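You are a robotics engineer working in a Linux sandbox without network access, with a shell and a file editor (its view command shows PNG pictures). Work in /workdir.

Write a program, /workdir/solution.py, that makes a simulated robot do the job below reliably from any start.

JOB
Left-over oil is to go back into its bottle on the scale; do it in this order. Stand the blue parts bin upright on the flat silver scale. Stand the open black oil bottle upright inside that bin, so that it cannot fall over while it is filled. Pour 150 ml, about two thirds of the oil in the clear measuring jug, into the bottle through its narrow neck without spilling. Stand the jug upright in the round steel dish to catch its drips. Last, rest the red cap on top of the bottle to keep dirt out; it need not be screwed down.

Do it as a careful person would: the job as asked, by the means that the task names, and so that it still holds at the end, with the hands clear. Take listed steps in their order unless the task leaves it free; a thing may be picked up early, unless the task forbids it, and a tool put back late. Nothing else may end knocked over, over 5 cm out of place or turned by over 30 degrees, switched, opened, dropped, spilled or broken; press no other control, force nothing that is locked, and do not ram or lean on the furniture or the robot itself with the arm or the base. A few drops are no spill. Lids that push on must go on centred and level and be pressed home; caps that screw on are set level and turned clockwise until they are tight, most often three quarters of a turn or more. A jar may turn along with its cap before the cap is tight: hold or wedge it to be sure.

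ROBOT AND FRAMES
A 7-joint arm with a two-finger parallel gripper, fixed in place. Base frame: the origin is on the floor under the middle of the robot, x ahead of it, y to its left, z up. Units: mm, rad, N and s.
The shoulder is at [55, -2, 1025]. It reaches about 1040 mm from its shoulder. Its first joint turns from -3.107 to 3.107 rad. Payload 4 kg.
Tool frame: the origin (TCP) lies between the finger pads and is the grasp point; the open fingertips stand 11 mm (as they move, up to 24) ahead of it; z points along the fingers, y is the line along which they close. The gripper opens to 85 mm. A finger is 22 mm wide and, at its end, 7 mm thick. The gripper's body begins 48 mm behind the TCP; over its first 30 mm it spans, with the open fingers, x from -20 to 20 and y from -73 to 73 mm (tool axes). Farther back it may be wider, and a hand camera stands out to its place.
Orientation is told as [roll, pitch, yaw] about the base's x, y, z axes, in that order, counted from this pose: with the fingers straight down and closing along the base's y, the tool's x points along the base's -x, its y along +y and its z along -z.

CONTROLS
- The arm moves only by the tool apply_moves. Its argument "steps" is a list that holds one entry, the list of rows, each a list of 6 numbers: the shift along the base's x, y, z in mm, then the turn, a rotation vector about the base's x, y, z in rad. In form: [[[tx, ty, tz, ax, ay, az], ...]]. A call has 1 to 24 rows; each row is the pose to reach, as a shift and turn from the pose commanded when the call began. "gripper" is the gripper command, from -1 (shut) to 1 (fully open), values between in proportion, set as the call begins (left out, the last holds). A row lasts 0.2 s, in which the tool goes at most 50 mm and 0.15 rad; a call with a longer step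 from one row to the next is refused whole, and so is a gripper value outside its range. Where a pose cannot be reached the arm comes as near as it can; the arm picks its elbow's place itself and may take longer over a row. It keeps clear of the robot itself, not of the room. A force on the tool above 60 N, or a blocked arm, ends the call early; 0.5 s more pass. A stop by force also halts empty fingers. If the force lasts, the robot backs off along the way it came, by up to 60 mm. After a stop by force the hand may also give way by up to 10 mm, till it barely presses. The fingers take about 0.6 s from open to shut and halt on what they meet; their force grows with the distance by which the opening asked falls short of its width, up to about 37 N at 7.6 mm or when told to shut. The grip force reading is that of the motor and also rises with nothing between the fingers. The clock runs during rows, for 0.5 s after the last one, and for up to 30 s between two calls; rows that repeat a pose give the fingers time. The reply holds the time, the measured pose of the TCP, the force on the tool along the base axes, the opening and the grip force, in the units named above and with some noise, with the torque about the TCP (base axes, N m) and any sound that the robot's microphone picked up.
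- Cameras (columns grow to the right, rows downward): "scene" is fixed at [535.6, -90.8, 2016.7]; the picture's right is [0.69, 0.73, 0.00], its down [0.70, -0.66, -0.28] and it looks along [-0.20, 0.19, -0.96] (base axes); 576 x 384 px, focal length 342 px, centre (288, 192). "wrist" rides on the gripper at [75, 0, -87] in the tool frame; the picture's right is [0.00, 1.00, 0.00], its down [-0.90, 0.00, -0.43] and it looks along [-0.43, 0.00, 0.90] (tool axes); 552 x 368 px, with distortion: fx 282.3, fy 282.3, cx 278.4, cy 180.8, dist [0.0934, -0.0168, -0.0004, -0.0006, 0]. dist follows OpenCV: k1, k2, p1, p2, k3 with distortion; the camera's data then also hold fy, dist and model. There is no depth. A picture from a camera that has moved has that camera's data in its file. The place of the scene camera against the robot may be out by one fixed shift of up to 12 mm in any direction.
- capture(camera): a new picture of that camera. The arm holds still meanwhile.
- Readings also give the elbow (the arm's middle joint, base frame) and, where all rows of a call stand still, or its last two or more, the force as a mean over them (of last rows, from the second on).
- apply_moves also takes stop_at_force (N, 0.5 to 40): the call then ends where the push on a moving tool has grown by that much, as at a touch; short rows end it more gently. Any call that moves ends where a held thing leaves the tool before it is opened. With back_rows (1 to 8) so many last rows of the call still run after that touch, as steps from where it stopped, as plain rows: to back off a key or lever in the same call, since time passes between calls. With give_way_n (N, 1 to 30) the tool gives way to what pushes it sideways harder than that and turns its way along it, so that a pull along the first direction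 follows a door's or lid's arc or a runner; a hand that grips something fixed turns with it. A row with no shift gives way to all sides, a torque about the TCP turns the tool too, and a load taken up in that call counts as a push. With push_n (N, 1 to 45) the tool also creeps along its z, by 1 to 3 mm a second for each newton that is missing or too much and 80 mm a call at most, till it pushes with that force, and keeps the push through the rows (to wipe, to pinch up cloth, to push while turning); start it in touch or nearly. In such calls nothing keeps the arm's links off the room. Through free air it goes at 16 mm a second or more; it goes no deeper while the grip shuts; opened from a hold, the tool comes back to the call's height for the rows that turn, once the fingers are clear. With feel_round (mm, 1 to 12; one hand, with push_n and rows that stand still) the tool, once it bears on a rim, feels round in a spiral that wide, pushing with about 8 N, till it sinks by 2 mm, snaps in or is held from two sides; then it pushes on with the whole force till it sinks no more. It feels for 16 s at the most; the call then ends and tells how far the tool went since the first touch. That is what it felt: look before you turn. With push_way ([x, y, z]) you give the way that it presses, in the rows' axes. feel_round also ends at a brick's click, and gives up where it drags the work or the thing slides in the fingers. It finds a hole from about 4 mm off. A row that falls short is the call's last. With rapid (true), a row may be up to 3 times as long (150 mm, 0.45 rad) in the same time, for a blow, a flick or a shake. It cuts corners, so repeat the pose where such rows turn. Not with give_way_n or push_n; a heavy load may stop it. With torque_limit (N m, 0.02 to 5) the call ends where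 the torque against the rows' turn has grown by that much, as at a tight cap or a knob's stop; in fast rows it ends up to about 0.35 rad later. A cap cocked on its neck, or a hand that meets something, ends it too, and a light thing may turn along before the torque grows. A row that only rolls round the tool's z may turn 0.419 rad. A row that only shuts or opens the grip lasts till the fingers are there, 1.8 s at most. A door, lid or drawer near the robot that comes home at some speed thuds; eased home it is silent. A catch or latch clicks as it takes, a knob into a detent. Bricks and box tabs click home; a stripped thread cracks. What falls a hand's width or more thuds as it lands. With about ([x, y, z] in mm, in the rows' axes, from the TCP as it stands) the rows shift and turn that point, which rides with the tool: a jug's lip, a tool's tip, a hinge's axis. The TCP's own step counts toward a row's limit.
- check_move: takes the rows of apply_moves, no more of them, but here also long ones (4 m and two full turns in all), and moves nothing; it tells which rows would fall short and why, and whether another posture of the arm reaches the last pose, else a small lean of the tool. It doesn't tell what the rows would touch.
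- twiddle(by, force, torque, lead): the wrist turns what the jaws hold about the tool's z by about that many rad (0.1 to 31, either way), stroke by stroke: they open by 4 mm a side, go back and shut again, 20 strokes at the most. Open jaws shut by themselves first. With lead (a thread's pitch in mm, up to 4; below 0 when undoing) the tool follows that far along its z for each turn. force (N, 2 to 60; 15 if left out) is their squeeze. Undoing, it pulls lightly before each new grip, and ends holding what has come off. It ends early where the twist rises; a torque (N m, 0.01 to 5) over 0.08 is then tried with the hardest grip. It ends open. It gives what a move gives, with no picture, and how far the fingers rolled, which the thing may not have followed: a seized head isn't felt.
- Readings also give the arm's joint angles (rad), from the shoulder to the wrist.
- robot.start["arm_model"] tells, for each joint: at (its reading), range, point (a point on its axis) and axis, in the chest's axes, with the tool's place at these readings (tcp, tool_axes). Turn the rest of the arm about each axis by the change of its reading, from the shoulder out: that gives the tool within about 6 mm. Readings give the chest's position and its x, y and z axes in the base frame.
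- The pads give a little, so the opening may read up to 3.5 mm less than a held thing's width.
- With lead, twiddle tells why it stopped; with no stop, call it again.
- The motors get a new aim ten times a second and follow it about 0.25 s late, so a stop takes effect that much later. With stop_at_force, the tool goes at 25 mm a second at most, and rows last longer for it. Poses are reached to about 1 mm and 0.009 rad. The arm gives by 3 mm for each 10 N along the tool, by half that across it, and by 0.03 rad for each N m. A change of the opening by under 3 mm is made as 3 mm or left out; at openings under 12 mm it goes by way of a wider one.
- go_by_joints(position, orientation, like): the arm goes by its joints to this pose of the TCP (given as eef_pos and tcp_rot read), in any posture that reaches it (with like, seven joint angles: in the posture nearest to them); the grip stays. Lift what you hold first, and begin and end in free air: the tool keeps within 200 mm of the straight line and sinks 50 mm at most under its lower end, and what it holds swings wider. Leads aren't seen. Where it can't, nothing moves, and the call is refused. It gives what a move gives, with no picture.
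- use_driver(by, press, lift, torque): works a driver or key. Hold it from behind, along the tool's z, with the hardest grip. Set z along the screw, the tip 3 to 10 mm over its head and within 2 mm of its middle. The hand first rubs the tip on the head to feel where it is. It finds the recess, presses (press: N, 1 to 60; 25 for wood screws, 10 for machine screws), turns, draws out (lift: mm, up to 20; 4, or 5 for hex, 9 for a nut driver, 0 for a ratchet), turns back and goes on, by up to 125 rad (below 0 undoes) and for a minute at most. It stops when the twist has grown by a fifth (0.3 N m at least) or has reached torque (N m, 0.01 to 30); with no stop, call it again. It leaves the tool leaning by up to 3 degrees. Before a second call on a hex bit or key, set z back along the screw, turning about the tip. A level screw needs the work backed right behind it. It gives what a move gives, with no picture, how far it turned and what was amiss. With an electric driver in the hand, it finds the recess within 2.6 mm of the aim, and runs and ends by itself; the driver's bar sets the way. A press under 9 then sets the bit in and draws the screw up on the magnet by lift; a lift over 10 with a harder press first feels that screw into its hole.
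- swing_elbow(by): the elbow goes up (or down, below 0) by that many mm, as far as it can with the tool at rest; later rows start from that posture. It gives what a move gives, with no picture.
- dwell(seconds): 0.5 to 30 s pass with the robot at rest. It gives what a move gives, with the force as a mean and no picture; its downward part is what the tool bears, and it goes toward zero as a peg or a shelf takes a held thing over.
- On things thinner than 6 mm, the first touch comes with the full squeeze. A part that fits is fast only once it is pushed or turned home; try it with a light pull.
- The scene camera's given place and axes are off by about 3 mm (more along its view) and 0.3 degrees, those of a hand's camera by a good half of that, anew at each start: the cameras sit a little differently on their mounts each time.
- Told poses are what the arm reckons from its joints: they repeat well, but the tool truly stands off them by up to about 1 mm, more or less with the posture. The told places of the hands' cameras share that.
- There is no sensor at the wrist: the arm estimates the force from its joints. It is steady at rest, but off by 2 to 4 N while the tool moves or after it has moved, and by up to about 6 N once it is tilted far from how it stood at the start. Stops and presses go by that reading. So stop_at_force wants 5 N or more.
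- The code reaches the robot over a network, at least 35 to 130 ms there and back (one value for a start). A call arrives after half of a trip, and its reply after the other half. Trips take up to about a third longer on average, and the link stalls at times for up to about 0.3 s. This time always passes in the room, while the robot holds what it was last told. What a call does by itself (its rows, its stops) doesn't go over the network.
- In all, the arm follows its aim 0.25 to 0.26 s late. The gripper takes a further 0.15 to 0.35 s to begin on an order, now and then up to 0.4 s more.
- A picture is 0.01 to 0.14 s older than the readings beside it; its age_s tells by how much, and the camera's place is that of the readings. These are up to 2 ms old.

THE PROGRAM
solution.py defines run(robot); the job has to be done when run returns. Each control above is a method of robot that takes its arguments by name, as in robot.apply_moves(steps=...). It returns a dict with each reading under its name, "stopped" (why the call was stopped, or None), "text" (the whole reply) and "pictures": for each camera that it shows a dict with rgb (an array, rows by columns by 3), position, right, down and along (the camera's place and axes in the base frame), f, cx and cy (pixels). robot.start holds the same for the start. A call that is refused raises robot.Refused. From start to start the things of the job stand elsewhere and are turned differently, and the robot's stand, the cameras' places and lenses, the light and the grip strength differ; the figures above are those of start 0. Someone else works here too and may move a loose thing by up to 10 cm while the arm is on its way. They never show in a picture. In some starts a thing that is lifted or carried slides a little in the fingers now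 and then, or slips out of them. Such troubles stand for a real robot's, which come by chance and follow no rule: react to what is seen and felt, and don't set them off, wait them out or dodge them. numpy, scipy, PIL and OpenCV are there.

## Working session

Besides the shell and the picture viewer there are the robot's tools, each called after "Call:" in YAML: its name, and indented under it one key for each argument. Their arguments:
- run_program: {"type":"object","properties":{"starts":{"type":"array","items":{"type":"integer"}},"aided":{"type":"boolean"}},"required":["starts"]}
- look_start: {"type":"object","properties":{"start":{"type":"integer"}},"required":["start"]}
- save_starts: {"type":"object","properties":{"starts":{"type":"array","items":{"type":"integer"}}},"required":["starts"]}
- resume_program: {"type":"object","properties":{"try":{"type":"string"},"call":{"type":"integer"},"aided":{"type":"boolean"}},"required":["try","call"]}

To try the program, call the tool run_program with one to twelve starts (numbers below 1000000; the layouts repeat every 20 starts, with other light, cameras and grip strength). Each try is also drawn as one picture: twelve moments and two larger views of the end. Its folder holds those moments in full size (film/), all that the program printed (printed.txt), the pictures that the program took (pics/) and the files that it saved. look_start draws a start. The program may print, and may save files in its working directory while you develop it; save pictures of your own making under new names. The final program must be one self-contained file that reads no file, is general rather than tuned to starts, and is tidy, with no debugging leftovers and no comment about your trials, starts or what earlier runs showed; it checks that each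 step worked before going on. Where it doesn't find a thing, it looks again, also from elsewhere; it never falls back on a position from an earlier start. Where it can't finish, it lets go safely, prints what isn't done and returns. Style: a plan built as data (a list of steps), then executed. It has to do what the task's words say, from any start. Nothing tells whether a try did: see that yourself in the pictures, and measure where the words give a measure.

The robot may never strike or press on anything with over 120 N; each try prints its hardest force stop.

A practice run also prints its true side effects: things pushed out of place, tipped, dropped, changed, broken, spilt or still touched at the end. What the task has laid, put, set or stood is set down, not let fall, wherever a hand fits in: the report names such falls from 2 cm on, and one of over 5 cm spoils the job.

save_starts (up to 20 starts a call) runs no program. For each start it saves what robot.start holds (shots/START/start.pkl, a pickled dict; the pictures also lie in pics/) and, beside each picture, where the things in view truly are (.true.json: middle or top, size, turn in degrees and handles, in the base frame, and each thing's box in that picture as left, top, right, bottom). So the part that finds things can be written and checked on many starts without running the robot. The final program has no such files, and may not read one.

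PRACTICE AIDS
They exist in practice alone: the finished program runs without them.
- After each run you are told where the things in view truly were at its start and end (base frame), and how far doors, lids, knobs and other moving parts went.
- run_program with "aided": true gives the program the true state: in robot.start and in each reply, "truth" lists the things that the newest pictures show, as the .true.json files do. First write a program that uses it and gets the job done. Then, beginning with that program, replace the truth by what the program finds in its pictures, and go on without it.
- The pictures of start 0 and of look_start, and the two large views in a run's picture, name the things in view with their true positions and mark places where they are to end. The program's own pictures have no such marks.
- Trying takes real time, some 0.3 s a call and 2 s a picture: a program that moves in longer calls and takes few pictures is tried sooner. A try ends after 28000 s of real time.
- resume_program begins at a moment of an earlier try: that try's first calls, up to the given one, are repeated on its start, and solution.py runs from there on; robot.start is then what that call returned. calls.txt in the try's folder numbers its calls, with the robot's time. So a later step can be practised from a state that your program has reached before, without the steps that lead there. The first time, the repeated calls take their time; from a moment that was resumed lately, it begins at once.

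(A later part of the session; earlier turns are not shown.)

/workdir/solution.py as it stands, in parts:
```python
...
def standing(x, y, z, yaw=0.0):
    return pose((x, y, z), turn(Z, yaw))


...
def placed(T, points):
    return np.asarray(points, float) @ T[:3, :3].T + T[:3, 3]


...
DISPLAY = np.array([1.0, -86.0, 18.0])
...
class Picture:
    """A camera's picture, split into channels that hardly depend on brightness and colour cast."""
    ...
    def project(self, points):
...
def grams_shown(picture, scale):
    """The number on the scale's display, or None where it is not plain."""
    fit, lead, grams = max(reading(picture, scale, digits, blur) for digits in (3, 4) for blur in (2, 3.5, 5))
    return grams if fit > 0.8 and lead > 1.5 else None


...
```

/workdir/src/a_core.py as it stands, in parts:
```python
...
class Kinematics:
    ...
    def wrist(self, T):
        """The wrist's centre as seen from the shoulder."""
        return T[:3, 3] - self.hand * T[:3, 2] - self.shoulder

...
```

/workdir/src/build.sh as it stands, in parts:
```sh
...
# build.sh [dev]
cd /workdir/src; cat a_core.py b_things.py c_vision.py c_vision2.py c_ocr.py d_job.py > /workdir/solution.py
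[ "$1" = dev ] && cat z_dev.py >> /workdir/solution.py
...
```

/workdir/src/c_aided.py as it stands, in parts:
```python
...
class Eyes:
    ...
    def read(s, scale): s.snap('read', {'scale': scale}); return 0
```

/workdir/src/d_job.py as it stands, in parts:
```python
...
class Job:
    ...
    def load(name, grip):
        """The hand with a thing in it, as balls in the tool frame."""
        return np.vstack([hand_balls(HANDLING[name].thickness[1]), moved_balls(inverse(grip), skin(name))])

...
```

View /workdir/runs/029_start161/film.png

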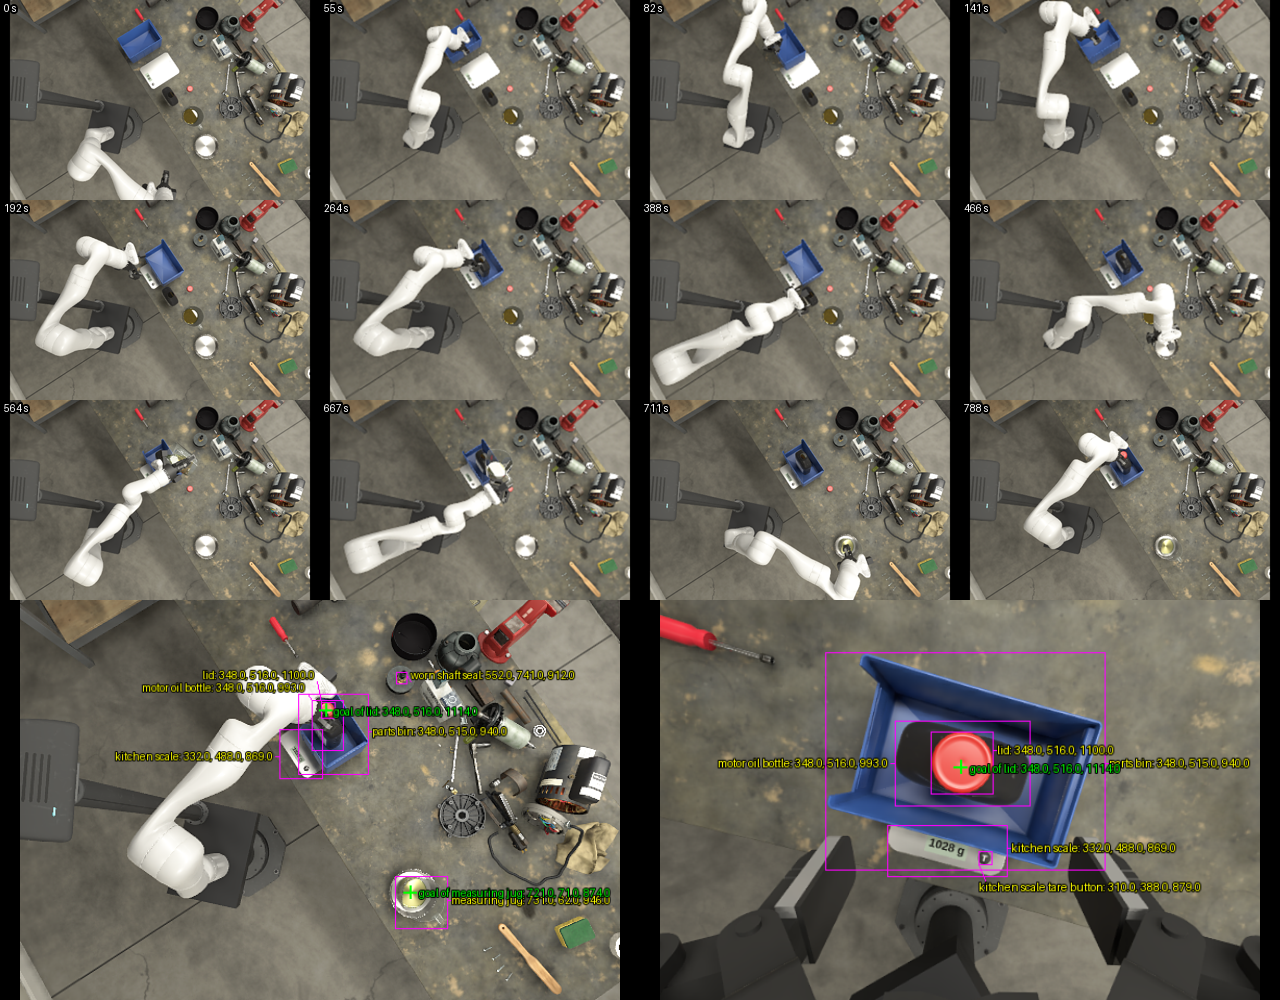

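Call:
run_program:
  starts: [200,201,202,203,204,205,206,207,208,209]

```text
start 200: the program ran to its end; ended at 531 s after 231 calls; force stops 0; side effects: none; picture: runs/030_start200/film.png
truly, at the start (base frame, mm): parts bin middle [141.0, 453.0, 922.0], turned -45.0 degrees; kitchen scale pan top [310.0, 324.0, 878.0], turned -45.0 degrees; motor oil bottle middle [396.0, 141.0, 971.0], turned -45.0 degrees; tub top [141.0, 453.0, 864.0], turned -45.0 degrees; measuring jug middle [562.0, 46.0, 932.0], turned -45.0 degrees; dish top [686.0, -106.0, 874.0], turned -45.0 degrees; lid middle [516.0, 233.0, 871.0], turned -45.0 degrees; kitchen scale tare button middle [275.0, 211.0, 879.0], slid to -0.0 (shut 0.0, open 2.0); steel parts dish middle [686.0, -106.0, 881.0], turned -45.0 degrees; kitchen scale middle [297.0, 311.0, 869.0], turned -45.0 degrees
truly, at the end (base frame, mm): parts bin middle [312.0, 340.0, 940.0], turned -136.0 degrees; motor oil bottle middle [310.0, 340.0, 993.0], turned -46.0 degrees; measuring jug middle [691.0, -116.0, 946.0], turned -58.0 degrees; dish top [686.0, -106.0, 874.0], turned -45.0 degrees; lid middle [310.0, 340.0, 1100.0], turned -46.0 degrees; kitchen scale middle [297.0, 311.0, 869.0], turned -45.0 degrees; kitchen scale tare button middle [275.0, 211.0, 879.0], slid to -0.0 (shut 0.0, open 2.0); worn shaft seal middle [517.0, 564.0, 912.0], turned -45.0 degrees
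truly, parts that move: kitchen scale tare button slides from 0 (shut) to 2 (open) mm: -0 at the start, -0 to -0 on the way, -0 at the end; shaft seal box lid turns from 0 (shut) to 150 (open) degrees: -0 at the start, -0 to -0 on the way, -0 at the end; bearing box lid turns from 0 (shut) to 150 (open) degrees: -0 at the start, -0 to -0 on the way, -0 at the end; repair kit box lid turns from 0 (shut) to 150 (open) degrees: -0 at the start, -0 to -0 on the way, -0 at the end; front puller jaw turns from -6 (shut) to 28 (open) degrees: -0.3 at the start, -0.3 to -0.3 on the way, -0.3 at the end; puller spindle slides from -60 (shut) to 2 (open) mm: 0 at the start, 0 to 0 on the way, 0 at the end; puller screw turns from -14400 (shut) to 480 (open) degrees: -0 at the start, -0 to -0 on the way, -0 at the end; upper puller jaw turns from -6 (shut) to 28 (open) degrees: 21 at the start, 21 to 21 on the way, 21 at the end
Poured 146 ml by the scale.
All steps are done.

start 201: the program ran to its end; ended at 562 s after 239 calls; force stops 0; side effects: none; picture: runs/030_start201/film.png
truly, at the start (base frame, mm): parts bin middle [177.0, 629.0, 922.0], turned -45.0 degrees; kitchen scale pan top [345.0, 501.0, 878.0], turned -45.0 degrees; motor oil bottle middle [431.0, 318.0, 971.0], turned -45.0 degrees; tub top [177.0, 629.0, 864.0], turned -45.0 degrees; measuring jug middle [597.0, 223.0, 932.0], turned -45.0 degrees; dish top [721.0, 71.0, 874.0], turned -45.0 degrees; lid middle [552.0, 410.0, 871.0], turned -45.0 degrees; steel parts dish middle [721.0, 71.0, 881.0], turned -45.0 degrees
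truly, at the end (base frame, mm): parts bin middle [347.0, 516.0, 940.0], turned -135.0 degrees; motor oil bottle middle [349.0, 517.0, 993.0], turned -45.0 degrees; measuring jug middle [731.0, 62.0, 946.0], turned -38.0 degrees; dish top [721.0, 71.0, 874.0], turned -45.0 degrees; lid middle [349.0, 517.0, 1100.0], turned -45.0 degrees; kitchen scale middle [332.0, 488.0, 869.0], turned -45.0 degrees; kitchen scale tare button middle [310.0, 388.0, 879.0], slid to -0.0 (shut 0.0, open 2.0); worn shaft seal middle [552.0, 741.0, 912.0], turned -45.0 degrees
truly, parts that move: kitchen scale tare button slides from 0 (shut) to 2 (open) mm: -0 at the start, -0 to -0 on the way, -0 at the end; shaft seal box lid turns from 0 (shut) to 150 (open) degrees: -0 at the start, -0 to -0 on the way, -0 at the end; bearing box lid turns from 0 (shut) to 150 (open) degrees: -0 at the start, -0 to -0 on the way, -0 at the end; repair kit box lid turns from 0 (shut) to 150 (open) degrees: -0 at the start, -0 to -0 on the way, -0 at the end; upper puller jaw turns from -6 (shut) to 28 (open) degrees: 21 at the start, 21 to 21 on the way, 21 at the end; front puller jaw turns from -6 (shut) to 28 (open) degrees: -0.3 at the start, -0.3 to -0.3 on the way, -0.3 at the end; puller spindle slides from -60 (shut) to 2 (open) mm: 0 at the start, 0 to 0 on the way, 0 at the end; puller screw turns from -14400 (shut) to 480 (open) degrees: -0 at the start, -0 to -0 on the way, -0 at the end
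Poured 148 ml by the scale.
All steps are done.

start 202: the program ran to its end; ended at 562 s after 239 calls; force stops 0; side effects: none; picture: runs/030_start202/film.png
truly, at the start (base frame, mm): parts bin middle [177.0, 417.0, 922.0], turned -45.0 degrees; kitchen scale pan top [345.0, 288.0, 878.0], turned -45.0 degrees; motor oil bottle middle [431.0, 106.0, 971.0], turned -45.0 degrees; tub top [177.0, 417.0, 864.0], turned -45.0 degrees; measuring jug middle [597.0, 11.0, 932.0], turned -45.0 degrees; dish top [721.0, -141.0, 874.0], turned -45.0 degrees; lid middle [552.0, 198.0, 871.0], turned -45.0 degrees; kitchen scale tare button middle [310.0, 176.0, 879.0], slid to -0.0 (shut 0.0, open 2.0); kitchen scale middle [332.0, 276.0, 869.0], turned -45.0 degrees; steel parts dish middle [721.0, -141.0, 881.0], turned -45.0 degrees
truly, at the end (base frame, mm): parts bin middle [354.0, 297.0, 940.0], turned -136.0 degrees; motor oil bottle middle [347.0, 295.0, 993.0], turned -46.0 degrees; measuring jug middle [729.0, -151.0, 946.0], turned -61.0 degrees; dish top [721.0, -141.0, 874.0], turned -45.0 degrees; lid middle [347.0, 295.0, 1100.0], turned -41.0 degrees; kitchen scale middle [332.0, 276.0, 869.0], turned -45.0 degrees; kitchen scale tare button middle [310.0, 176.0, 879.0], slid to -0.0 (shut 0.0, open 2.0); worn shaft seal middle [552.0, 529.0, 912.0], turned -45.0 degrees
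truly, parts that move: kitchen scale tare button slides from 0 (shut) to 2 (open) mm: -0 at the start, -0 to -0 on the way, -0 at the end; front puller jaw turns from -6 (shut) to 28 (open) degrees: -0.3 at the start, -0.3 to -0.3 on the way, -0.3 at the end; puller spindle slides from -60 (shut) to 2 (open) mm: 0 at the start, 0 to 0 on the way, 0 at the end; rear puller jaw turns from -6 (shut) to 28 (open) degrees: -0 at the start, -0 to -0 on the way, -0 at the end; shaft seal box lid turns from 0 (shut) to 150 (open) degrees: -0 at the start, -0 to -0 on the way, -0 at the end; bearing box lid turns from 0 (shut) to 150 (open) degrees: -0 at the start, -0 to -0 on the way, -0 at the end; repair kit box lid turns from 0 (shut) to 150 (open) degrees: -0 at the start, -0 to -0 on the way, -0 at the end; puller screw turns from -14400 (shut) to 480 (open) degrees: -0 at the start, -0 to -0 on the way, -0 at the end
Poured 156 ml by the scale.
All steps are done.

start 203: the program ran to its end; ended at 564 s after 242 calls; force stops 0; side effects: none; picture: runs/030_start203/film.png
truly, at the start (base frame, mm): parts bin middle [106.0, 417.0, 922.0], turned -45.0 degrees; kitchen scale pan top [274.0, 288.0, 878.0], turned -45.0 degrees; motor oil bottle middle [361.0, 106.0, 971.0], turned -45.0 degrees; tub top [106.0, 417.0, 864.0], turned -45.0 degrees; measuring jug middle [527.0, 11.0, 932.0], turned -45.0 degrees; dish top [651.0, -141.0, 874.0], turned -45.0 degrees; lid middle [481.0, 198.0, 871.0], turned -45.0 degrees; steel parts dish middle [651.0, -141.0, 881.0], turned -45.0 degrees; kitchen scale middle [262.0, 276.0, 869.0], turned -45.0 degrees
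truly, at the end (base frame, mm): parts bin middle [276.0, 304.0, 940.0], turned -135.0 degrees; motor oil bottle middle [277.0, 303.0, 993.0], turned -46.0 degrees; measuring jug middle [653.0, -153.0, 946.0], turned -78.0 degrees; dish top [651.0, -141.0, 874.0], turned -45.0 degrees; lid middle [277.0, 303.0, 1100.0], turned -46.0 degrees; kitchen scale middle [262.0, 276.0, 869.0], turned -45.0 degrees; kitchen scale tare button middle [240.0, 176.0, 879.0], slid to -0.0 (shut 0.0, open 2.0); worn shaft seal middle [481.0, 529.0, 912.0], turned -45.0 degrees
truly, parts that move: kitchen scale tare button slides from 0 (shut) to 2 (open) mm: -0 at the start, -0 to -0 on the way, -0 at the end; shaft seal box lid turns from 0 (shut) to 150 (open) degrees: -0 at the start, -0 to -0 on the way, -0 at the end; bearing box lid turns from 0 (shut) to 150 (open) degrees: -0 at the start, -0 to -0 on the way, -0 at the end; repair kit box lid turns from 0 (shut) to 150 (open) degrees: -0 at the start, -0 to -0 on the way, -0 at the end; upper puller jaw turns from -6 (shut) to 28 (open) degrees: 21 at the start, 21 to 21 on the way, 21 at the end; front puller jaw turns from -6 (shut) to 28 (open) degrees: -0.3 at the start, -0.3 to -0.3 on the way, -0.3 at the end; puller spindle slides from -60 (shut) to 2 (open) mm: 0 at the start, 0 to 0 on the way, 0 at the end; puller screw turns from -14400 (shut) to 480 (open) degrees: -0 at the start, -0 to -0 on the way, -0 at the end
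Poured 153 ml by the scale.
All steps are done.

start 204: the program ran to its end; ended at 576 s after 239 calls; force stops 0; side effects: none; picture: runs/030_start204/film.png
truly, at the start (base frame, mm): parts bin middle [106.0, 417.0, 922.0], turned -45.0 degrees; kitchen scale pan top [274.0, 288.0, 878.0], turned -45.0 degrees; motor oil bottle middle [361.0, 106.0, 971.0], turned -45.0 degrees; tub top [106.0, 417.0, 864.0], turned -45.0 degrees; measuring jug middle [527.0, 11.0, 932.0], turned -45.0 degrees; dish top [651.0, -141.0, 874.0], turned -45.0 degrees; lid middle [481.0, 198.0, 871.0], turned -45.0 degrees; steel parts dish middle [651.0, -141.0, 881.0], turned -45.0 degrees; kitchen scale middle [262.0, 276.0, 869.0], turned -45.0 degrees
truly, at the end (base frame, mm): parts bin middle [276.0, 303.0, 940.0], turned -136.0 degrees; motor oil bottle middle [276.0, 304.0, 993.0], turned -45.0 degrees; measuring jug middle [646.0, -149.0, 946.0], turned -80.0 degrees; dish top [651.0, -141.0, 874.0], turned -45.0 degrees; lid middle [276.0, 304.0, 1100.0], turned -46.0 degrees; kitchen scale middle [262.0, 276.0, 869.0], turned -45.0 degrees; kitchen scale tare button middle [240.0, 176.0, 879.0], slid to -0.0 (shut 0.0, open 2.0); worn shaft seal middle [481.0, 529.0, 912.0], turned -45.0 degrees
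truly, parts that move: shaft seal box lid turns from 0 (shut) to 150 (open) degrees: -0 at the start, -0 to -0 on the way, -0 at the end; kitchen scale tare button slides from 0 (shut) to 2 (open) mm: -0 at the start, -0 to -0 on the way, -0 at the end; bearing box lid turns from 0 (shut) to 150 (open) degrees: -0 at the start, -0 to -0 on the way, -0 at the end; repair kit box lid turns from 0 (shut) to 150 (open) degrees: -0 at the start, -0 to -0 on the way, -0 at the end; upper puller jaw turns from -6 (shut) to 28 (open) degrees: 21 at the start, 21 to 21 on the way, 21 at the end; front puller jaw turns from -6 (shut) to 28 (open) degrees: -0.3 at the start, -0.3 to -0.3 on the way, -0.3 at the end; puller spindle slides from -60 (shut) to 2 (open) mm: 0 at the start, 0 to 0 on the way, 0 at the end; puller screw turns from -14400 (shut) to 480 (open) degrees: -0 at the start, -0 to -0 on the way, -0 at the end
Poured 155 ml by the scale.
All steps are done.

start 205: the program ran to its end; ended at 688 s after 284 calls; force stops 0; side effects: none; picture: runs/030_start205/film.png
truly, at the start (base frame, mm): parts bin middle [177.0, 559.0, 922.0], turned -45.0 degrees; kitchen scale pan top [345.0, 430.0, 878.0], turned -45.0 degrees; motor oil bottle middle [431.0, 247.0, 971.0], turned -45.0 degrees; tub top [177.0, 559.0, 864.0], turned -45.0 degrees; measuring jug middle [597.0, 152.0, 932.0], turned -45.0 degrees; dish top [721.0, 0.0, 874.0], turned -45.0 degrees; lid middle [552.0, 339.0, 871.0], turned -45.0 degrees; kitchen scale tare button middle [310.0, 317.0, 879.0], slid to -0.0 (shut 0.0, open 2.0); steel parts dish middle [721.0, 0.0, 881.0], turned -45.0 degrees
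truly, at the end (base frame, mm): parts bin middle [347.0, 445.0, 940.0], turned -135.0 degrees; motor oil bottle middle [347.0, 446.0, 993.0], turned -44.0 degrees; measuring jug middle [711.0, -8.0, 946.0], turned -138.0 degrees; dish top [721.0, 0.0, 874.0], turned -45.0 degrees; lid middle [347.0, 446.0, 1100.0], turned -51.0 degrees; kitchen scale middle [332.0, 417.0, 869.0], turned -45.0 degrees; kitchen scale tare button middle [310.0, 317.0, 879.0], slid to -0.0 (shut 0.0, open 2.0)
truly, parts that move: kitchen scale tare button slides from 0 (shut) to 2 (open) mm: -0 at the start, -0 to -0 on the way, -0 at the end; upper puller jaw turns from -6 (shut) to 28 (open) degrees: 21 at the start, 21 to 21 on the way, 21 at the end; front puller jaw turns from -6 (shut) to 28 (open) degrees: -0.3 at the start, -0.3 to -0.3 on the way, -0.3 at the end; puller spindle slides from -60 (shut) to 2 (open) mm: 0 at the start, 0 to 0 on the way, 0 at the end; puller screw turns from -14400 (shut) to 480 (open) degrees: -0 at the start, -0 to -0 on the way, -0 at the end; rear puller jaw turns from -6 (shut) to 28 (open) degrees: -0 at the start, -0 to -0 on the way, -0 at the end; repair kit box lid turns from 0 (shut) to 150 (open) degrees: -0 at the start, -0 to -0 on the way, -0 at the end
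Poured 148 ml by the scale.
All steps are done.

start 206: the program ran to its end; ended at 537 s after 232 calls; force stops 0; side effects: none; picture: runs/030_start206/film.png
truly, at the start (base frame, mm): parts bin middle [212.0, 453.0, 922.0], turned -45.0 degrees; kitchen scale pan top [380.0, 324.0, 878.0], turned -45.0 degrees; motor oil bottle middle [467.0, 141.0, 971.0], turned -45.0 degrees; tub top [212.0, 453.0, 864.0], turned -45.0 degrees; measuring jug middle [633.0, 46.0, 932.0], turned -45.0 degrees; dish top [757.0, -106.0, 874.0], turned -45.0 degrees; lid middle [587.0, 233.0, 871.0], turned -45.0 degrees; kitchen scale tare button middle [346.0, 211.0, 879.0], slid to -0.0 (shut 0.0, open 2.0); kitchen scale middle [368.0, 311.0, 869.0], turned -45.0 degrees
truly, at the end (base frame, mm): parts bin middle [382.0, 338.0, 940.0], turned -135.0 degrees; motor oil bottle middle [383.0, 337.0, 993.0], turned -46.0 degrees; measuring jug middle [756.0, -116.0, 946.0], turned -61.0 degrees; dish top [757.0, -106.0, 874.0], turned -45.0 degrees; lid middle [383.0, 337.0, 1100.0], turned -35.0 degrees; kitchen scale middle [368.0, 311.0, 869.0], turned -45.0 degrees; kitchen scale tare button middle [346.0, 211.0, 879.0], slid to -0.0 (shut 0.0, open 2.0); worn shaft seal middle [587.0, 564.0, 912.0], turned -45.0 degrees
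truly, parts that move: kitchen scale tare button slides from 0 (shut) to 2 (open) mm: -0 at the start, -0 to -0 on the way, -0 at the end; shaft seal box lid turns from 0 (shut) to 150 (open) degrees: -0 at the start, -0 to -0 on the way, -0 at the end; bearing box lid turns from 0 (shut) to 150 (open) degrees: -0 at the start, -0 to -0 on the way, -0 at the end; repair kit box lid turns from 0 (shut) to 150 (open) degrees: -0 at the start, -0 to -0 on the way, -0 at the end; upper puller jaw turns from -6 (shut) to 28 (open) degrees: 21 at the start, 21 to 21 on the way, 21 at the end; front puller jaw turns from -6 (shut) to 28 (open) degrees: -0.3 at the start, -0.3 to -0.3 on the way, -0.3 at the end; puller spindle slides from -60 (shut) to 2 (open) mm: 0 at the start, 0 to 0 on the way, 0 at the end; puller screw turns from -14400 (shut) to 480 (open) degrees: -0 at the start, -0 to -0 on the way, -0 at the end
Poured 147 ml by the scale.
All steps are done.

start 207: the program ran to its end; ended at 579 s after 240 calls; force stops 0; side effects: none; picture: runs/030_start207/film.png
truly, at the start (base frame, mm): parts bin middle [177.0, 559.0, 922.0], turned -45.0 degrees; kitchen scale pan top [345.0, 430.0, 878.0], turned -45.0 degrees; motor oil bottle middle [431.0, 247.0, 971.0], turned -45.0 degrees; tub top [177.0, 559.0, 864.0], turned -45.0 degrees; measuring jug middle [597.0, 152.0, 932.0], turned -45.0 degrees; dish top [721.0, 0.0, 874.0], turned -45.0 degrees; lid middle [552.0, 339.0, 871.0], turned -45.0 degrees; kitchen scale tare button middle [310.0, 317.0, 879.0], slid to -0.0 (shut 0.0, open 2.0); steel parts dish middle [721.0, 0.0, 881.0], turned -45.0 degrees
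truly, at the end (base frame, mm): parts bin middle [346.0, 446.0, 940.0], turned -135.0 degrees; motor oil bottle middle [346.0, 446.0, 993.0], turned -46.0 degrees; measuring jug middle [729.0, -10.0, 946.0], turned -58.0 degrees; dish top [721.0, 0.0, 874.0], turned -45.0 degrees; lid middle [346.0, 446.0, 1100.0], turned -46.0 degrees; kitchen scale middle [332.0, 417.0, 869.0], turned -45.0 degrees; kitchen scale tare button middle [310.0, 317.0, 879.0], slid to -0.0 (shut 0.0, open 2.0); worn shaft seal middle [552.0, 670.0, 912.0], turned -45.0 degrees
truly, parts that move: kitchen scale tare button slides from 0 (shut) to 2 (open) mm: -0 at the start, -0 to -0 on the way, -0 at the end; front puller jaw turns from -6 (shut) to 28 (open) degrees: -0.3 at the start, -0.3 to -0.3 on the way, -0.3 at the end; puller spindle slides from -60 (shut) to 2 (open) mm: 0 at the start, 0 to 0 on the way, 0 at the end; shaft seal box lid turns from 0 (shut) to 150 (open) degrees: -0 at the start, -0 to -0 on the way, -0 at the end; bearing box lid turns from 0 (shut) to 150 (open) degrees: -0 at the start, -0 to -0 on the way, -0 at the end; repair kit box lid turns from 0 (shut) to 150 (open) degrees: -0 at the start, -0 to -0 on the way, -0 at the end; puller screw turns from -14400 (shut) to 480 (open) degrees: -0 at the start, -0 to -0 on the way, -0 at the end; upper puller jaw turns from -6 (shut) to 28 (open) degrees: 21 at the start, 21 to 21 on the way, 21 at the end
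Poured 148 ml by the scale.
All steps are done.

start 208: the program ran to its end; ended at 564 s after 239 calls; force stops 0; side effects: none; picture: runs/030_start208/film.png
truly, at the start (base frame, mm): parts bin middle [212.0, 453.0, 922.0], turned -45.0 degrees; kitchen scale pan top [380.0, 324.0, 878.0], turned -45.0 degrees; motor oil bottle middle [467.0, 141.0, 971.0], turned -45.0 degrees; tub top [212.0, 453.0, 864.0], turned -45.0 degrees; measuring jug middle [633.0, 46.0, 932.0], turned -45.0 degrees; dish top [757.0, -106.0, 874.0], turned -45.0 degrees; lid middle [587.0, 233.0, 871.0], turned -45.0 degrees; kitchen scale tare button middle [346.0, 211.0, 879.0], slid to -0.0 (shut 0.0, open 2.0); kitchen scale middle [368.0, 311.0, 869.0], turned -45.0 degrees
truly, at the end (base frame, mm): parts bin middle [382.0, 339.0, 940.0], turned -135.0 degrees; motor oil bottle middle [382.0, 338.0, 993.0], turned -46.0 degrees; measuring jug middle [764.0, -117.0, 946.0], turned -57.0 degrees; dish top [757.0, -106.0, 874.0], turned -45.0 degrees; lid middle [382.0, 338.0, 1100.0], turned -46.0 degrees; kitchen scale middle [368.0, 311.0, 869.0], turned -45.0 degrees; kitchen scale tare button middle [346.0, 211.0, 879.0], slid to -0.0 (shut 0.0, open 2.0); worn shaft seal middle [587.0, 564.0, 912.0], turned -45.0 degrees
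truly, parts that move: kitchen scale tare button slides from 0 (shut) to 2 (open) mm: -0 at the start, -0 to -0 on the way, -0 at the end; shaft seal box lid turns from 0 (shut) to 150 (open) degrees: -0 at the start, -0 to -0 on the way, -0 at the end; bearing box lid turns from 0 (shut) to 150 (open) degrees: -0 at the start, -0 to -0 on the way, -0 at the end; repair kit box lid turns from 0 (shut) to 150 (open) degrees: -0 at the start, -0 to -0 on the way, -0 at the end; upper puller jaw turns from -6 (shut) to 28 (open) degrees: 21 at the start, 21 to 21 on the way, 21 at the end; front puller jaw turns from -6 (shut) to 28 (open) degrees: -0.3 at the start, -0.3 to -0.3 on the way, -0.3 at the end; puller spindle slides from -60 (shut) to 2 (open) mm: 0 at the start, 0 to 0 on the way, 0 at the end; puller screw turns from -14400 (shut) to 480 (open) degrees: -0 at the start, -0 to -0 on the way, -0 at the end
Poured 149 ml by the scale.
All steps are done.

start 209: the program ran to its end; ended at 580 s after 232 calls; force stops 0; side effects: none; picture: runs/030_start209/film.png
truly, at the start (base frame, mm): parts bin middle [106.0, 417.0, 922.0], turned -45.0 degrees; kitchen scale pan top [274.0, 288.0, 878.0], turned -45.0 degrees; motor oil bottle middle [361.0, 106.0, 971.0], turned -45.0 degrees; tub top [106.0, 417.0, 864.0], turned -45.0 degrees; measuring jug middle [527.0, 11.0, 932.0], turned -45.0 degrees; dish top [651.0, -141.0, 874.0], turned -45.0 degrees; lid middle [481.0, 198.0, 871.0], turned -45.0 degrees; steel parts dish middle [651.0, -141.0, 881.0], turned -45.0 degrees; kitchen scale middle [262.0, 276.0, 869.0], turned -45.0 degrees
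truly, at the end (base frame, mm): parts bin middle [283.0, 297.0, 940.0], turned -135.0 degrees; motor oil bottle middle [284.0, 295.0, 993.0], turned -46.0 degrees; measuring jug middle [653.0, -155.0, 946.0], turned -78.0 degrees; dish top [651.0, -141.0, 874.0], turned -45.0 degrees; lid middle [284.0, 295.0, 1100.0], turned -46.0 degrees; kitchen scale middle [262.0, 276.0, 869.0], turned -45.0 degrees; kitchen scale tare button middle [240.0, 176.0, 879.0], slid to -0.0 (shut 0.0, open 2.0); worn shaft seal middle [481.0, 529.0, 912.0], turned -45.0 degrees
truly, parts that move: shaft seal box lid turns from 0 (shut) to 150 (open) degrees: -0 at the start, -0 to -0 on the way, -0 at the end; bearing box lid turns from 0 (shut) to 150 (open) degrees: -0 at the start, -0 to -0 on the way, -0 at the end; repair kit box lid turns from 0 (shut) to 150 (open) degrees: -0 at the start, -0 to -0 on the way, -0 at the end; kitchen scale tare button slides from 0 (shut) to 2 (open) mm: -0 at the start, -0 to -0 on the way, -0 at the end; front puller jaw turns from -6 (shut) to 28 (open) degrees: -0.3 at the start, -0.3 to -0.3 on the way, -0.3 at the end; puller screw turns from -14400 (shut) to 480 (open) degrees: -0 at the start, -0 to -0 on the way, -0 at the end; puller spindle slides from -60 (shut) to 2 (open) mm: 0 at the start, 0 to 0 on the way, 0 at the end; rear puller jaw turns from -6 (shut) to 28 (open) degrees: -0 at the start, -0 to -0 on the way, -0 at the end
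Poured 149 ml by the scale.
All steps are done.
```

```bash
cd /workdir/runs; ls 030_start205 030_start205/film; ls 030_start205/pics | tail -4; python3 - <<'E'
from PIL import Image, ImageDraw
import glob
rs=sorted(glob.glob('/workdir/runs/030_start*'))
W,H=460,306
M=Image.new('RGB',(W*4,H*3))
for i,r in enumerate(rs):
    f=sorted(glob.glob(r+'/pics/*wrist.png'))[-1]; im=Image.open(f).convert('RGB').resize((W,H),Image.LANCZOS); ImageDraw.Draw(im).text((4,4),r[-3:],fill='yellow'); M.paste(im,(i%4*W,i//4*H))
M.save('/tmp/m.png')
import json
d=json.load(open('/workdir/shots/0/pics/000_scene.true.json'))
for t in d['things']:
    if t['name'] in('lid','motor oil bottle','measuring jug','dish','tub'): print(t)
print({k:v for k,v in d.items() if k!='things'})
E
```

```text
030_start205:
calls.txt
film
film.png
pics
printed.txt
solution.py

030_start205/film:
00_0s.png
01_49s.png
02_77s.png
03_111s.png
04_158s.png
05_188s.png
06_262s.png
07_338s.png
08_443s.png
09_585s.png
10_643s.png
11_688s.png
312_scene.json
312_scene.png
321_wrist.json
321_wrist.png
{'name': 'motor oil bottle', 'centre': [396.0, 141.0, 971.0], 'size': [117.0, 58.0, 223.0], 'yaw': -45.0, 'tilt': 0, 'foot_top_z': [860.0, 1083.0], 'box': [304, 183, 325, 229]}
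{'name': 'tub', 'top': [141.0, 453.0, 864.0], 'size': [136.0, 221.0], 'yaw': -45.0}
{'name': 'measuring jug', 'centre': [562.0, 46.0, 932.0], 'size': [173.0, 120.0, 145.0], 'yaw': -45.0, 'tilt': 0, 'foot_top_z': [860.0, 1005.0], 'handles': [[619.0, -11.0, 940.0]], 'box': [312, 234, 353, 295]}
{'name': 'dish', 'top': [686.0, -106.0, 874.0], 'size': [94.0, 94.0], 'yaw': -45.0}
{'name': 'lid', 'centre': [516.0, 233.0, 871.0], 'size': [40.0, 40.0, 22.0], 'yaw': -45.0, 'tilt': 0, 'foot_top_z': [860.0, 882.0], 'box': [350, 212, 363, 225]}
{'time_s': 0.0}
```

View /tmp/m.png

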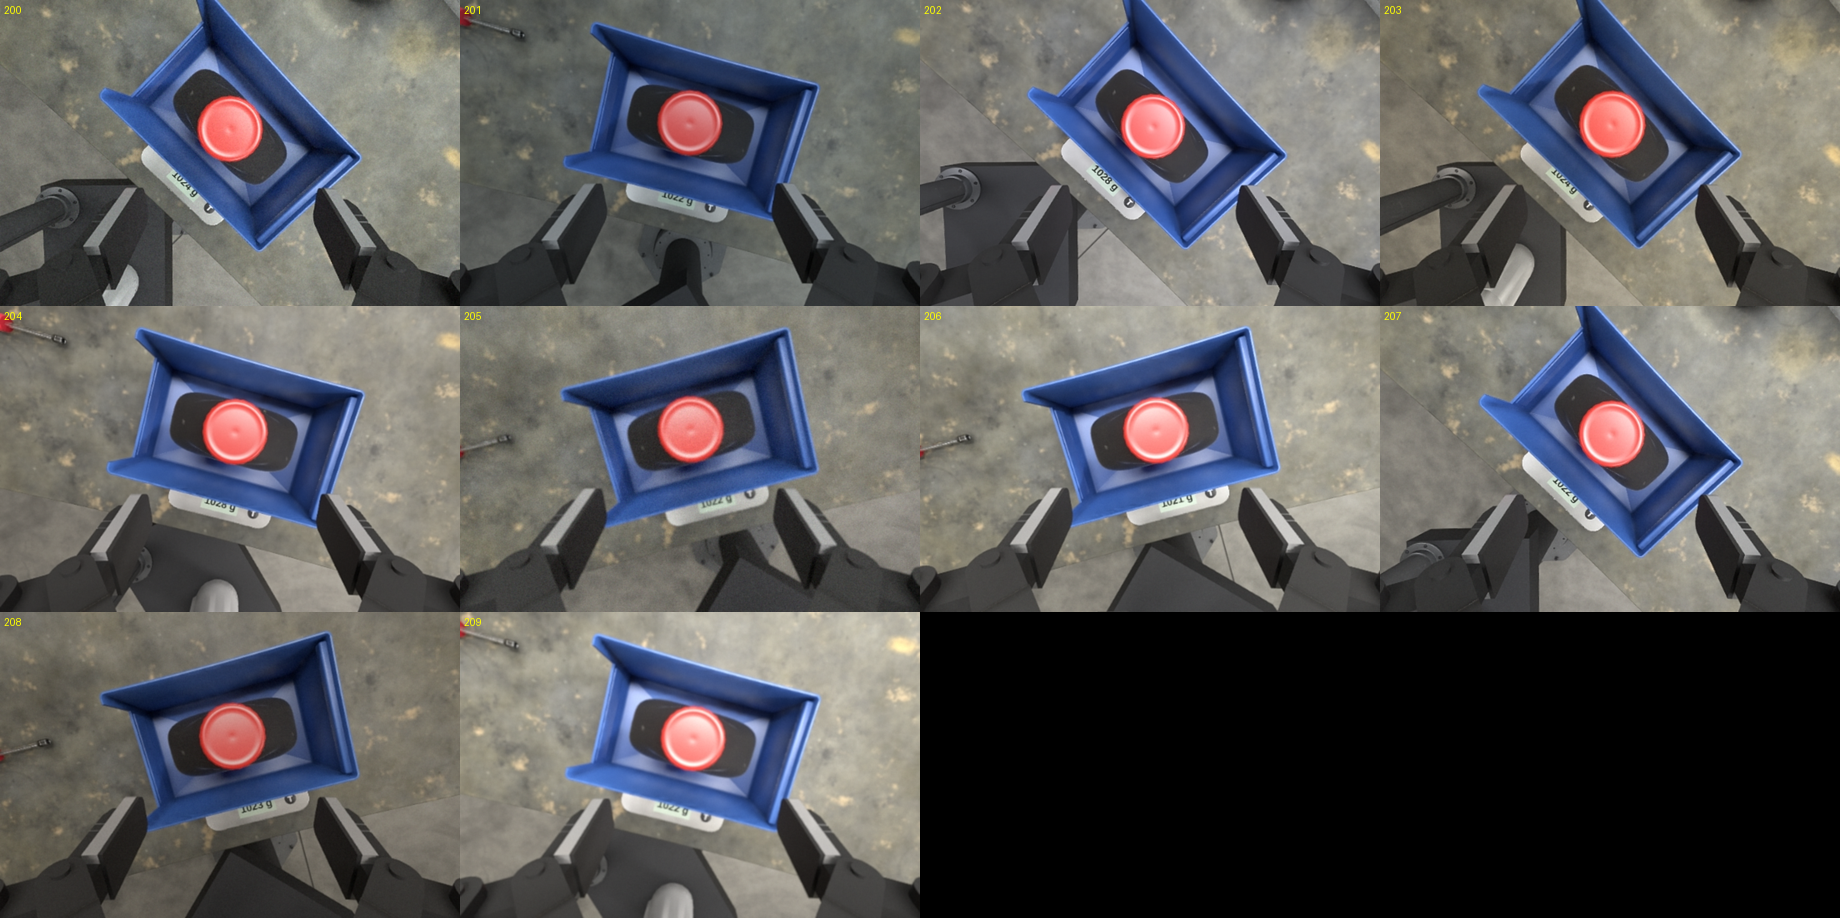

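```bash
cd /workdir/runs; python3 - <<'E'
from PIL import Image, ImageDraw
import glob, json, numpy as np, cv2
exec(open('/workdir/solution.py').read())
S={200:(297,311),201:(332,488),202:(332,276),203:(262,276),204:(262,276),205:(332,417),206:(368,311),207:(332,417),208:(368,311),209:(262,276)}
rows=[]
for n,xy in S.items():
    r=f'/workdir/runs/030_start{n}'; T=standing(*xy,860,-math.pi/4); tiles=[]
    for f in sorted(glob.glob(r+'/pics/*wrist.png')):
        d=json.load(open(f[:-4]+'.json')); d['rgb']=np.array(Image.open(f).convert('RGB'))
        try: p=Picture(d)
        except KeyError: print(d.keys()); raise
        g=grams_shown(p,T)
        last=f==sorted(glob.glob(r+'/pics/*wrist.png'))[-1]
        if g is not None or last:
            a,u=np.arange(-38,38,.5),np.arange(17,-17,-.5)
            px=p.project(placed(T,DISPLAY+a[:,None]*X+u[:,None,None]*Y)); t=cv2.remap(d['rgb'],px.astype(np.float32),None,cv2.INTER_CUBIC)
            cv2.putText(t,f'{n} {f.split("/")[-1][:3]} {g}',(1,9),0,.33,(255,0,0)); tiles.append(t)
    tiles=tiles[-10:]; rows.append(np.hstack(tiles+[np.zeros_like(tiles[0])]*(10-len(tiles))))
Image.fromarray(np.vstack(rows)).save('/tmp/m.png')
E
```

```text
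(no output)
```

View /tmp/m.png

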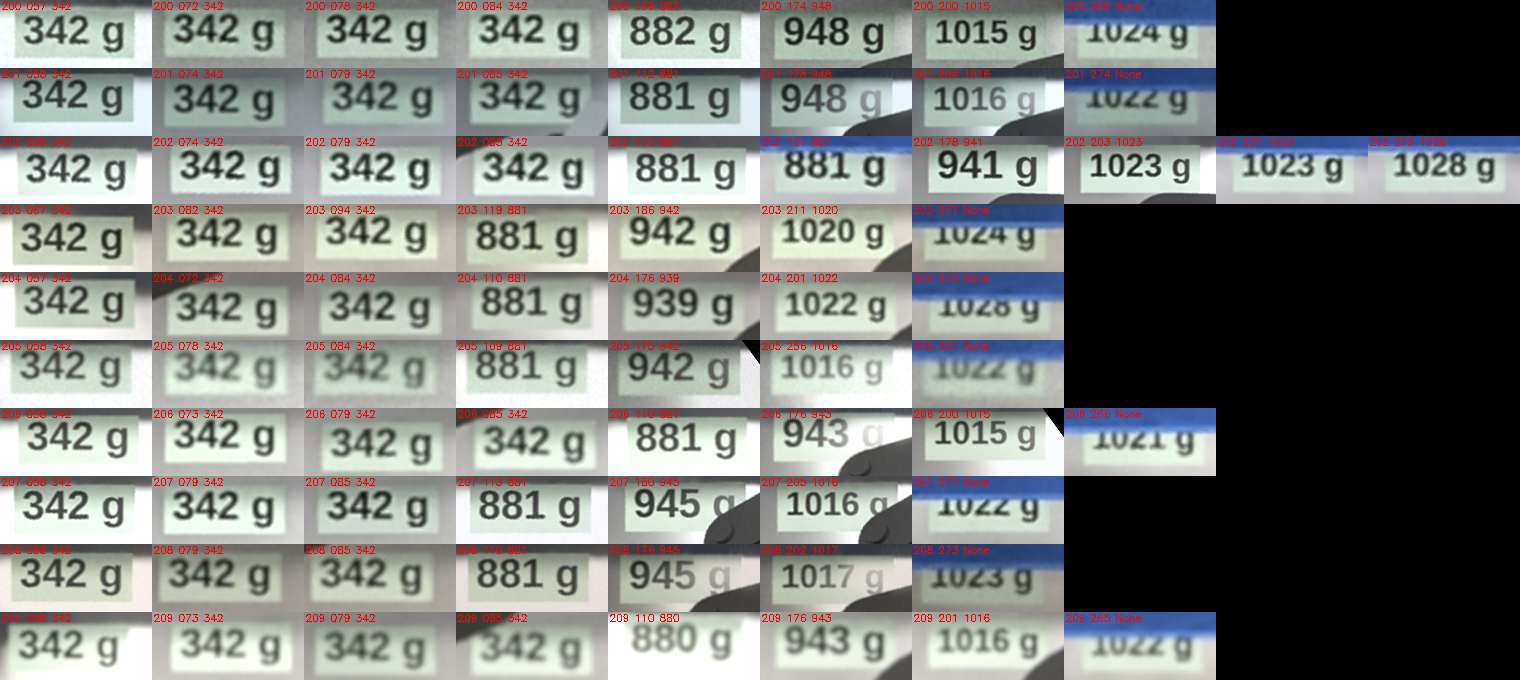

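View /workdir/runs/030_start205/film.png

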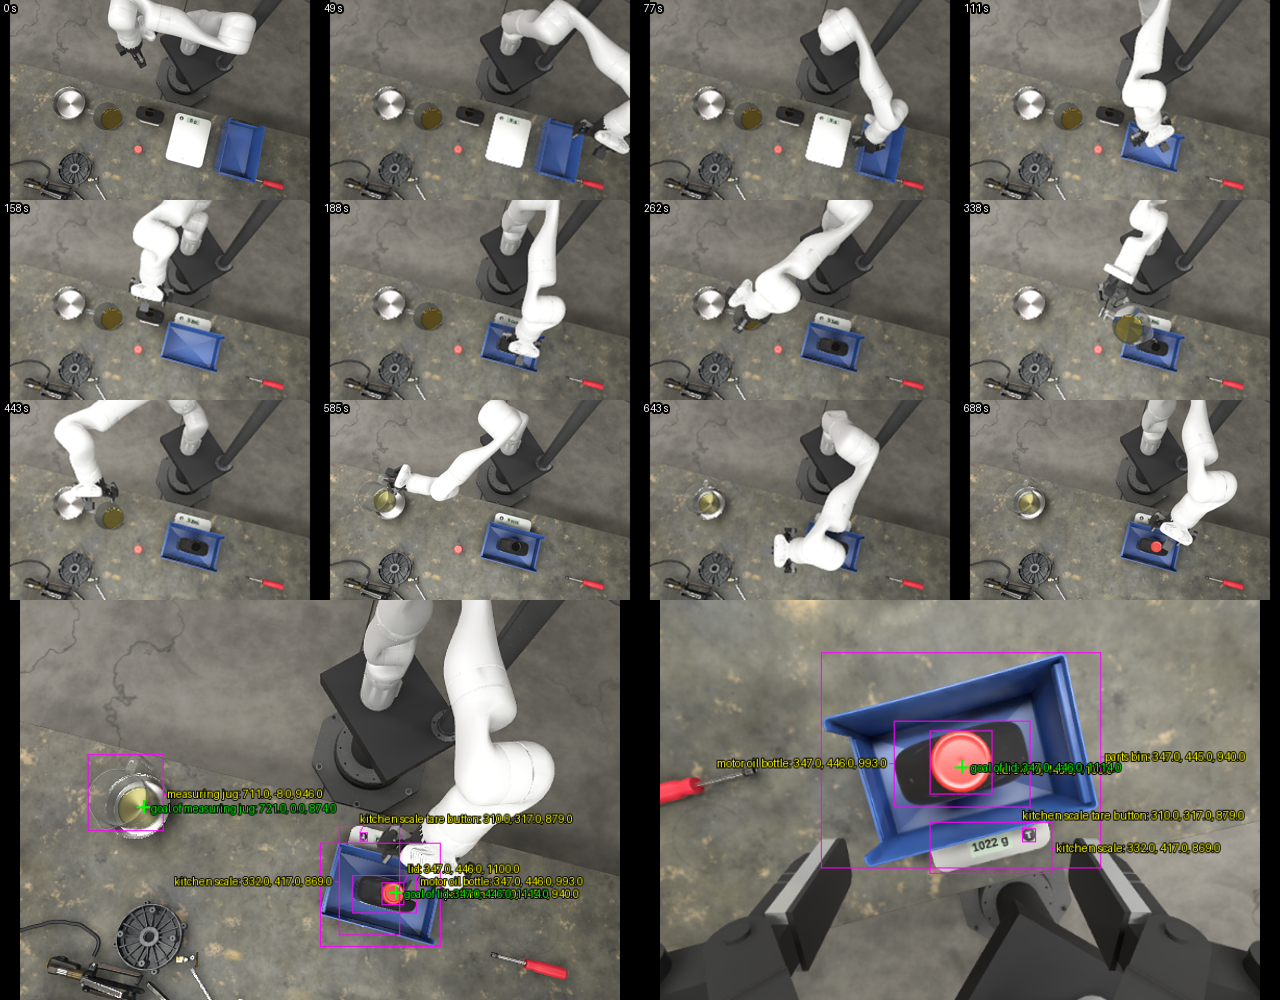

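View /workdir/start0/pics/000_scene.png

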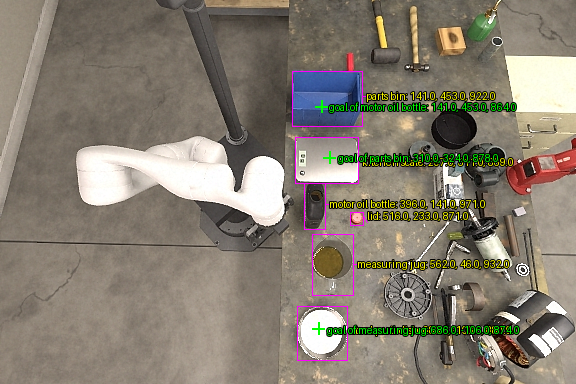

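```bash
cd /workdir/runs; python3 - <<'E'
from PIL import Image
M=Image.new('RGB',(1280,800))
for i,r in enumerate(['026_start159','028_start153']):
    M.paste(Image.open(r+'/film.png').crop((0,600,1280,1000)),(0,400*i))
M.save('/tmp/m.png')
E
ls | head -80 | tr '\n' ' '; sed -n 95,135p 030_start205/calls.txt | cut -c1-150
```

```text
002_start0 003_start11 004_start11 005_start11 006_start0 007_start3 008_start0 009_start0 010_start0 011_start0 012_start0 013_start0 014_start3 015_start11 016_start3 017_start3 018_start3 019_start3 020_start3 021_start21 021_start26 021_start31 021_start37 021_start52 021_start75 022_start100 022_start101 022_start102 022_start103 023_start104 023_start105 023_start106 023_start107 023_start108 023_start109 023_start110 023_start111 023_start112 023_start113 023_start122 023_start123 024_start108 024_start109 024_start112 024_start114 024_start115 024_start117 024_start119 024_start120 025_start109 025_start112 025_start114 025_start117 025_start126 025_start133 025_start143 025_start151 026_start140 026_start142 026_start145 026_start159 027_start159 028_start141 028_start153 028_start155 028_start159 029_start153 029_start161 029_start170 030_start200 030_start201 030_start202 030_start203 030_start204 030_start205 030_start206 030_start207 030_start208 030_start209 95 213.1 s apply_moves
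96 218.8 s go_by_joints
97 220.0 s apply_moves
98 220.0 s capture
99 223.5 s apply_moves
100 227.8 s go_by_joints
101 229.2 s apply_moves
102 229.2 s capture
103 230.7 s apply_moves
104 237.0 s go_by_joints
105 238.3 s apply_moves
106 238.4 s capture
107 239.7 s apply_moves
108 241.8 s go_by_joints
109 243.0 s apply_moves
110 243.1 s capture
111 247.1 s apply_moves
112 254.2 s go_by_joints
113 255.3 s apply_moves
114 255.4 s capture
115 261.6 s apply_moves
116 268.9 s go_by_joints
117 271.7 s apply_moves
118 273.7 s apply_moves
119 273.7 s capture
120 281.4 s apply_moves
121 281.4 s capture
122 286.2 s apply_moves
123 289.0 s apply_moves
124 291.0 s apply_moves
125 292.7 s apply_moves
126 295.8 s apply_moves
127 299.0 s apply_moves
128 301.3 s apply_moves
129 302.3 s apply_moves
130 306.3 s apply_moves
131 307.7 s apply_moves
132 310.1 s apply_moves
133 314.5 s apply_moves
134 318.8 s apply_moves
135 323.0 s apply_moves
```

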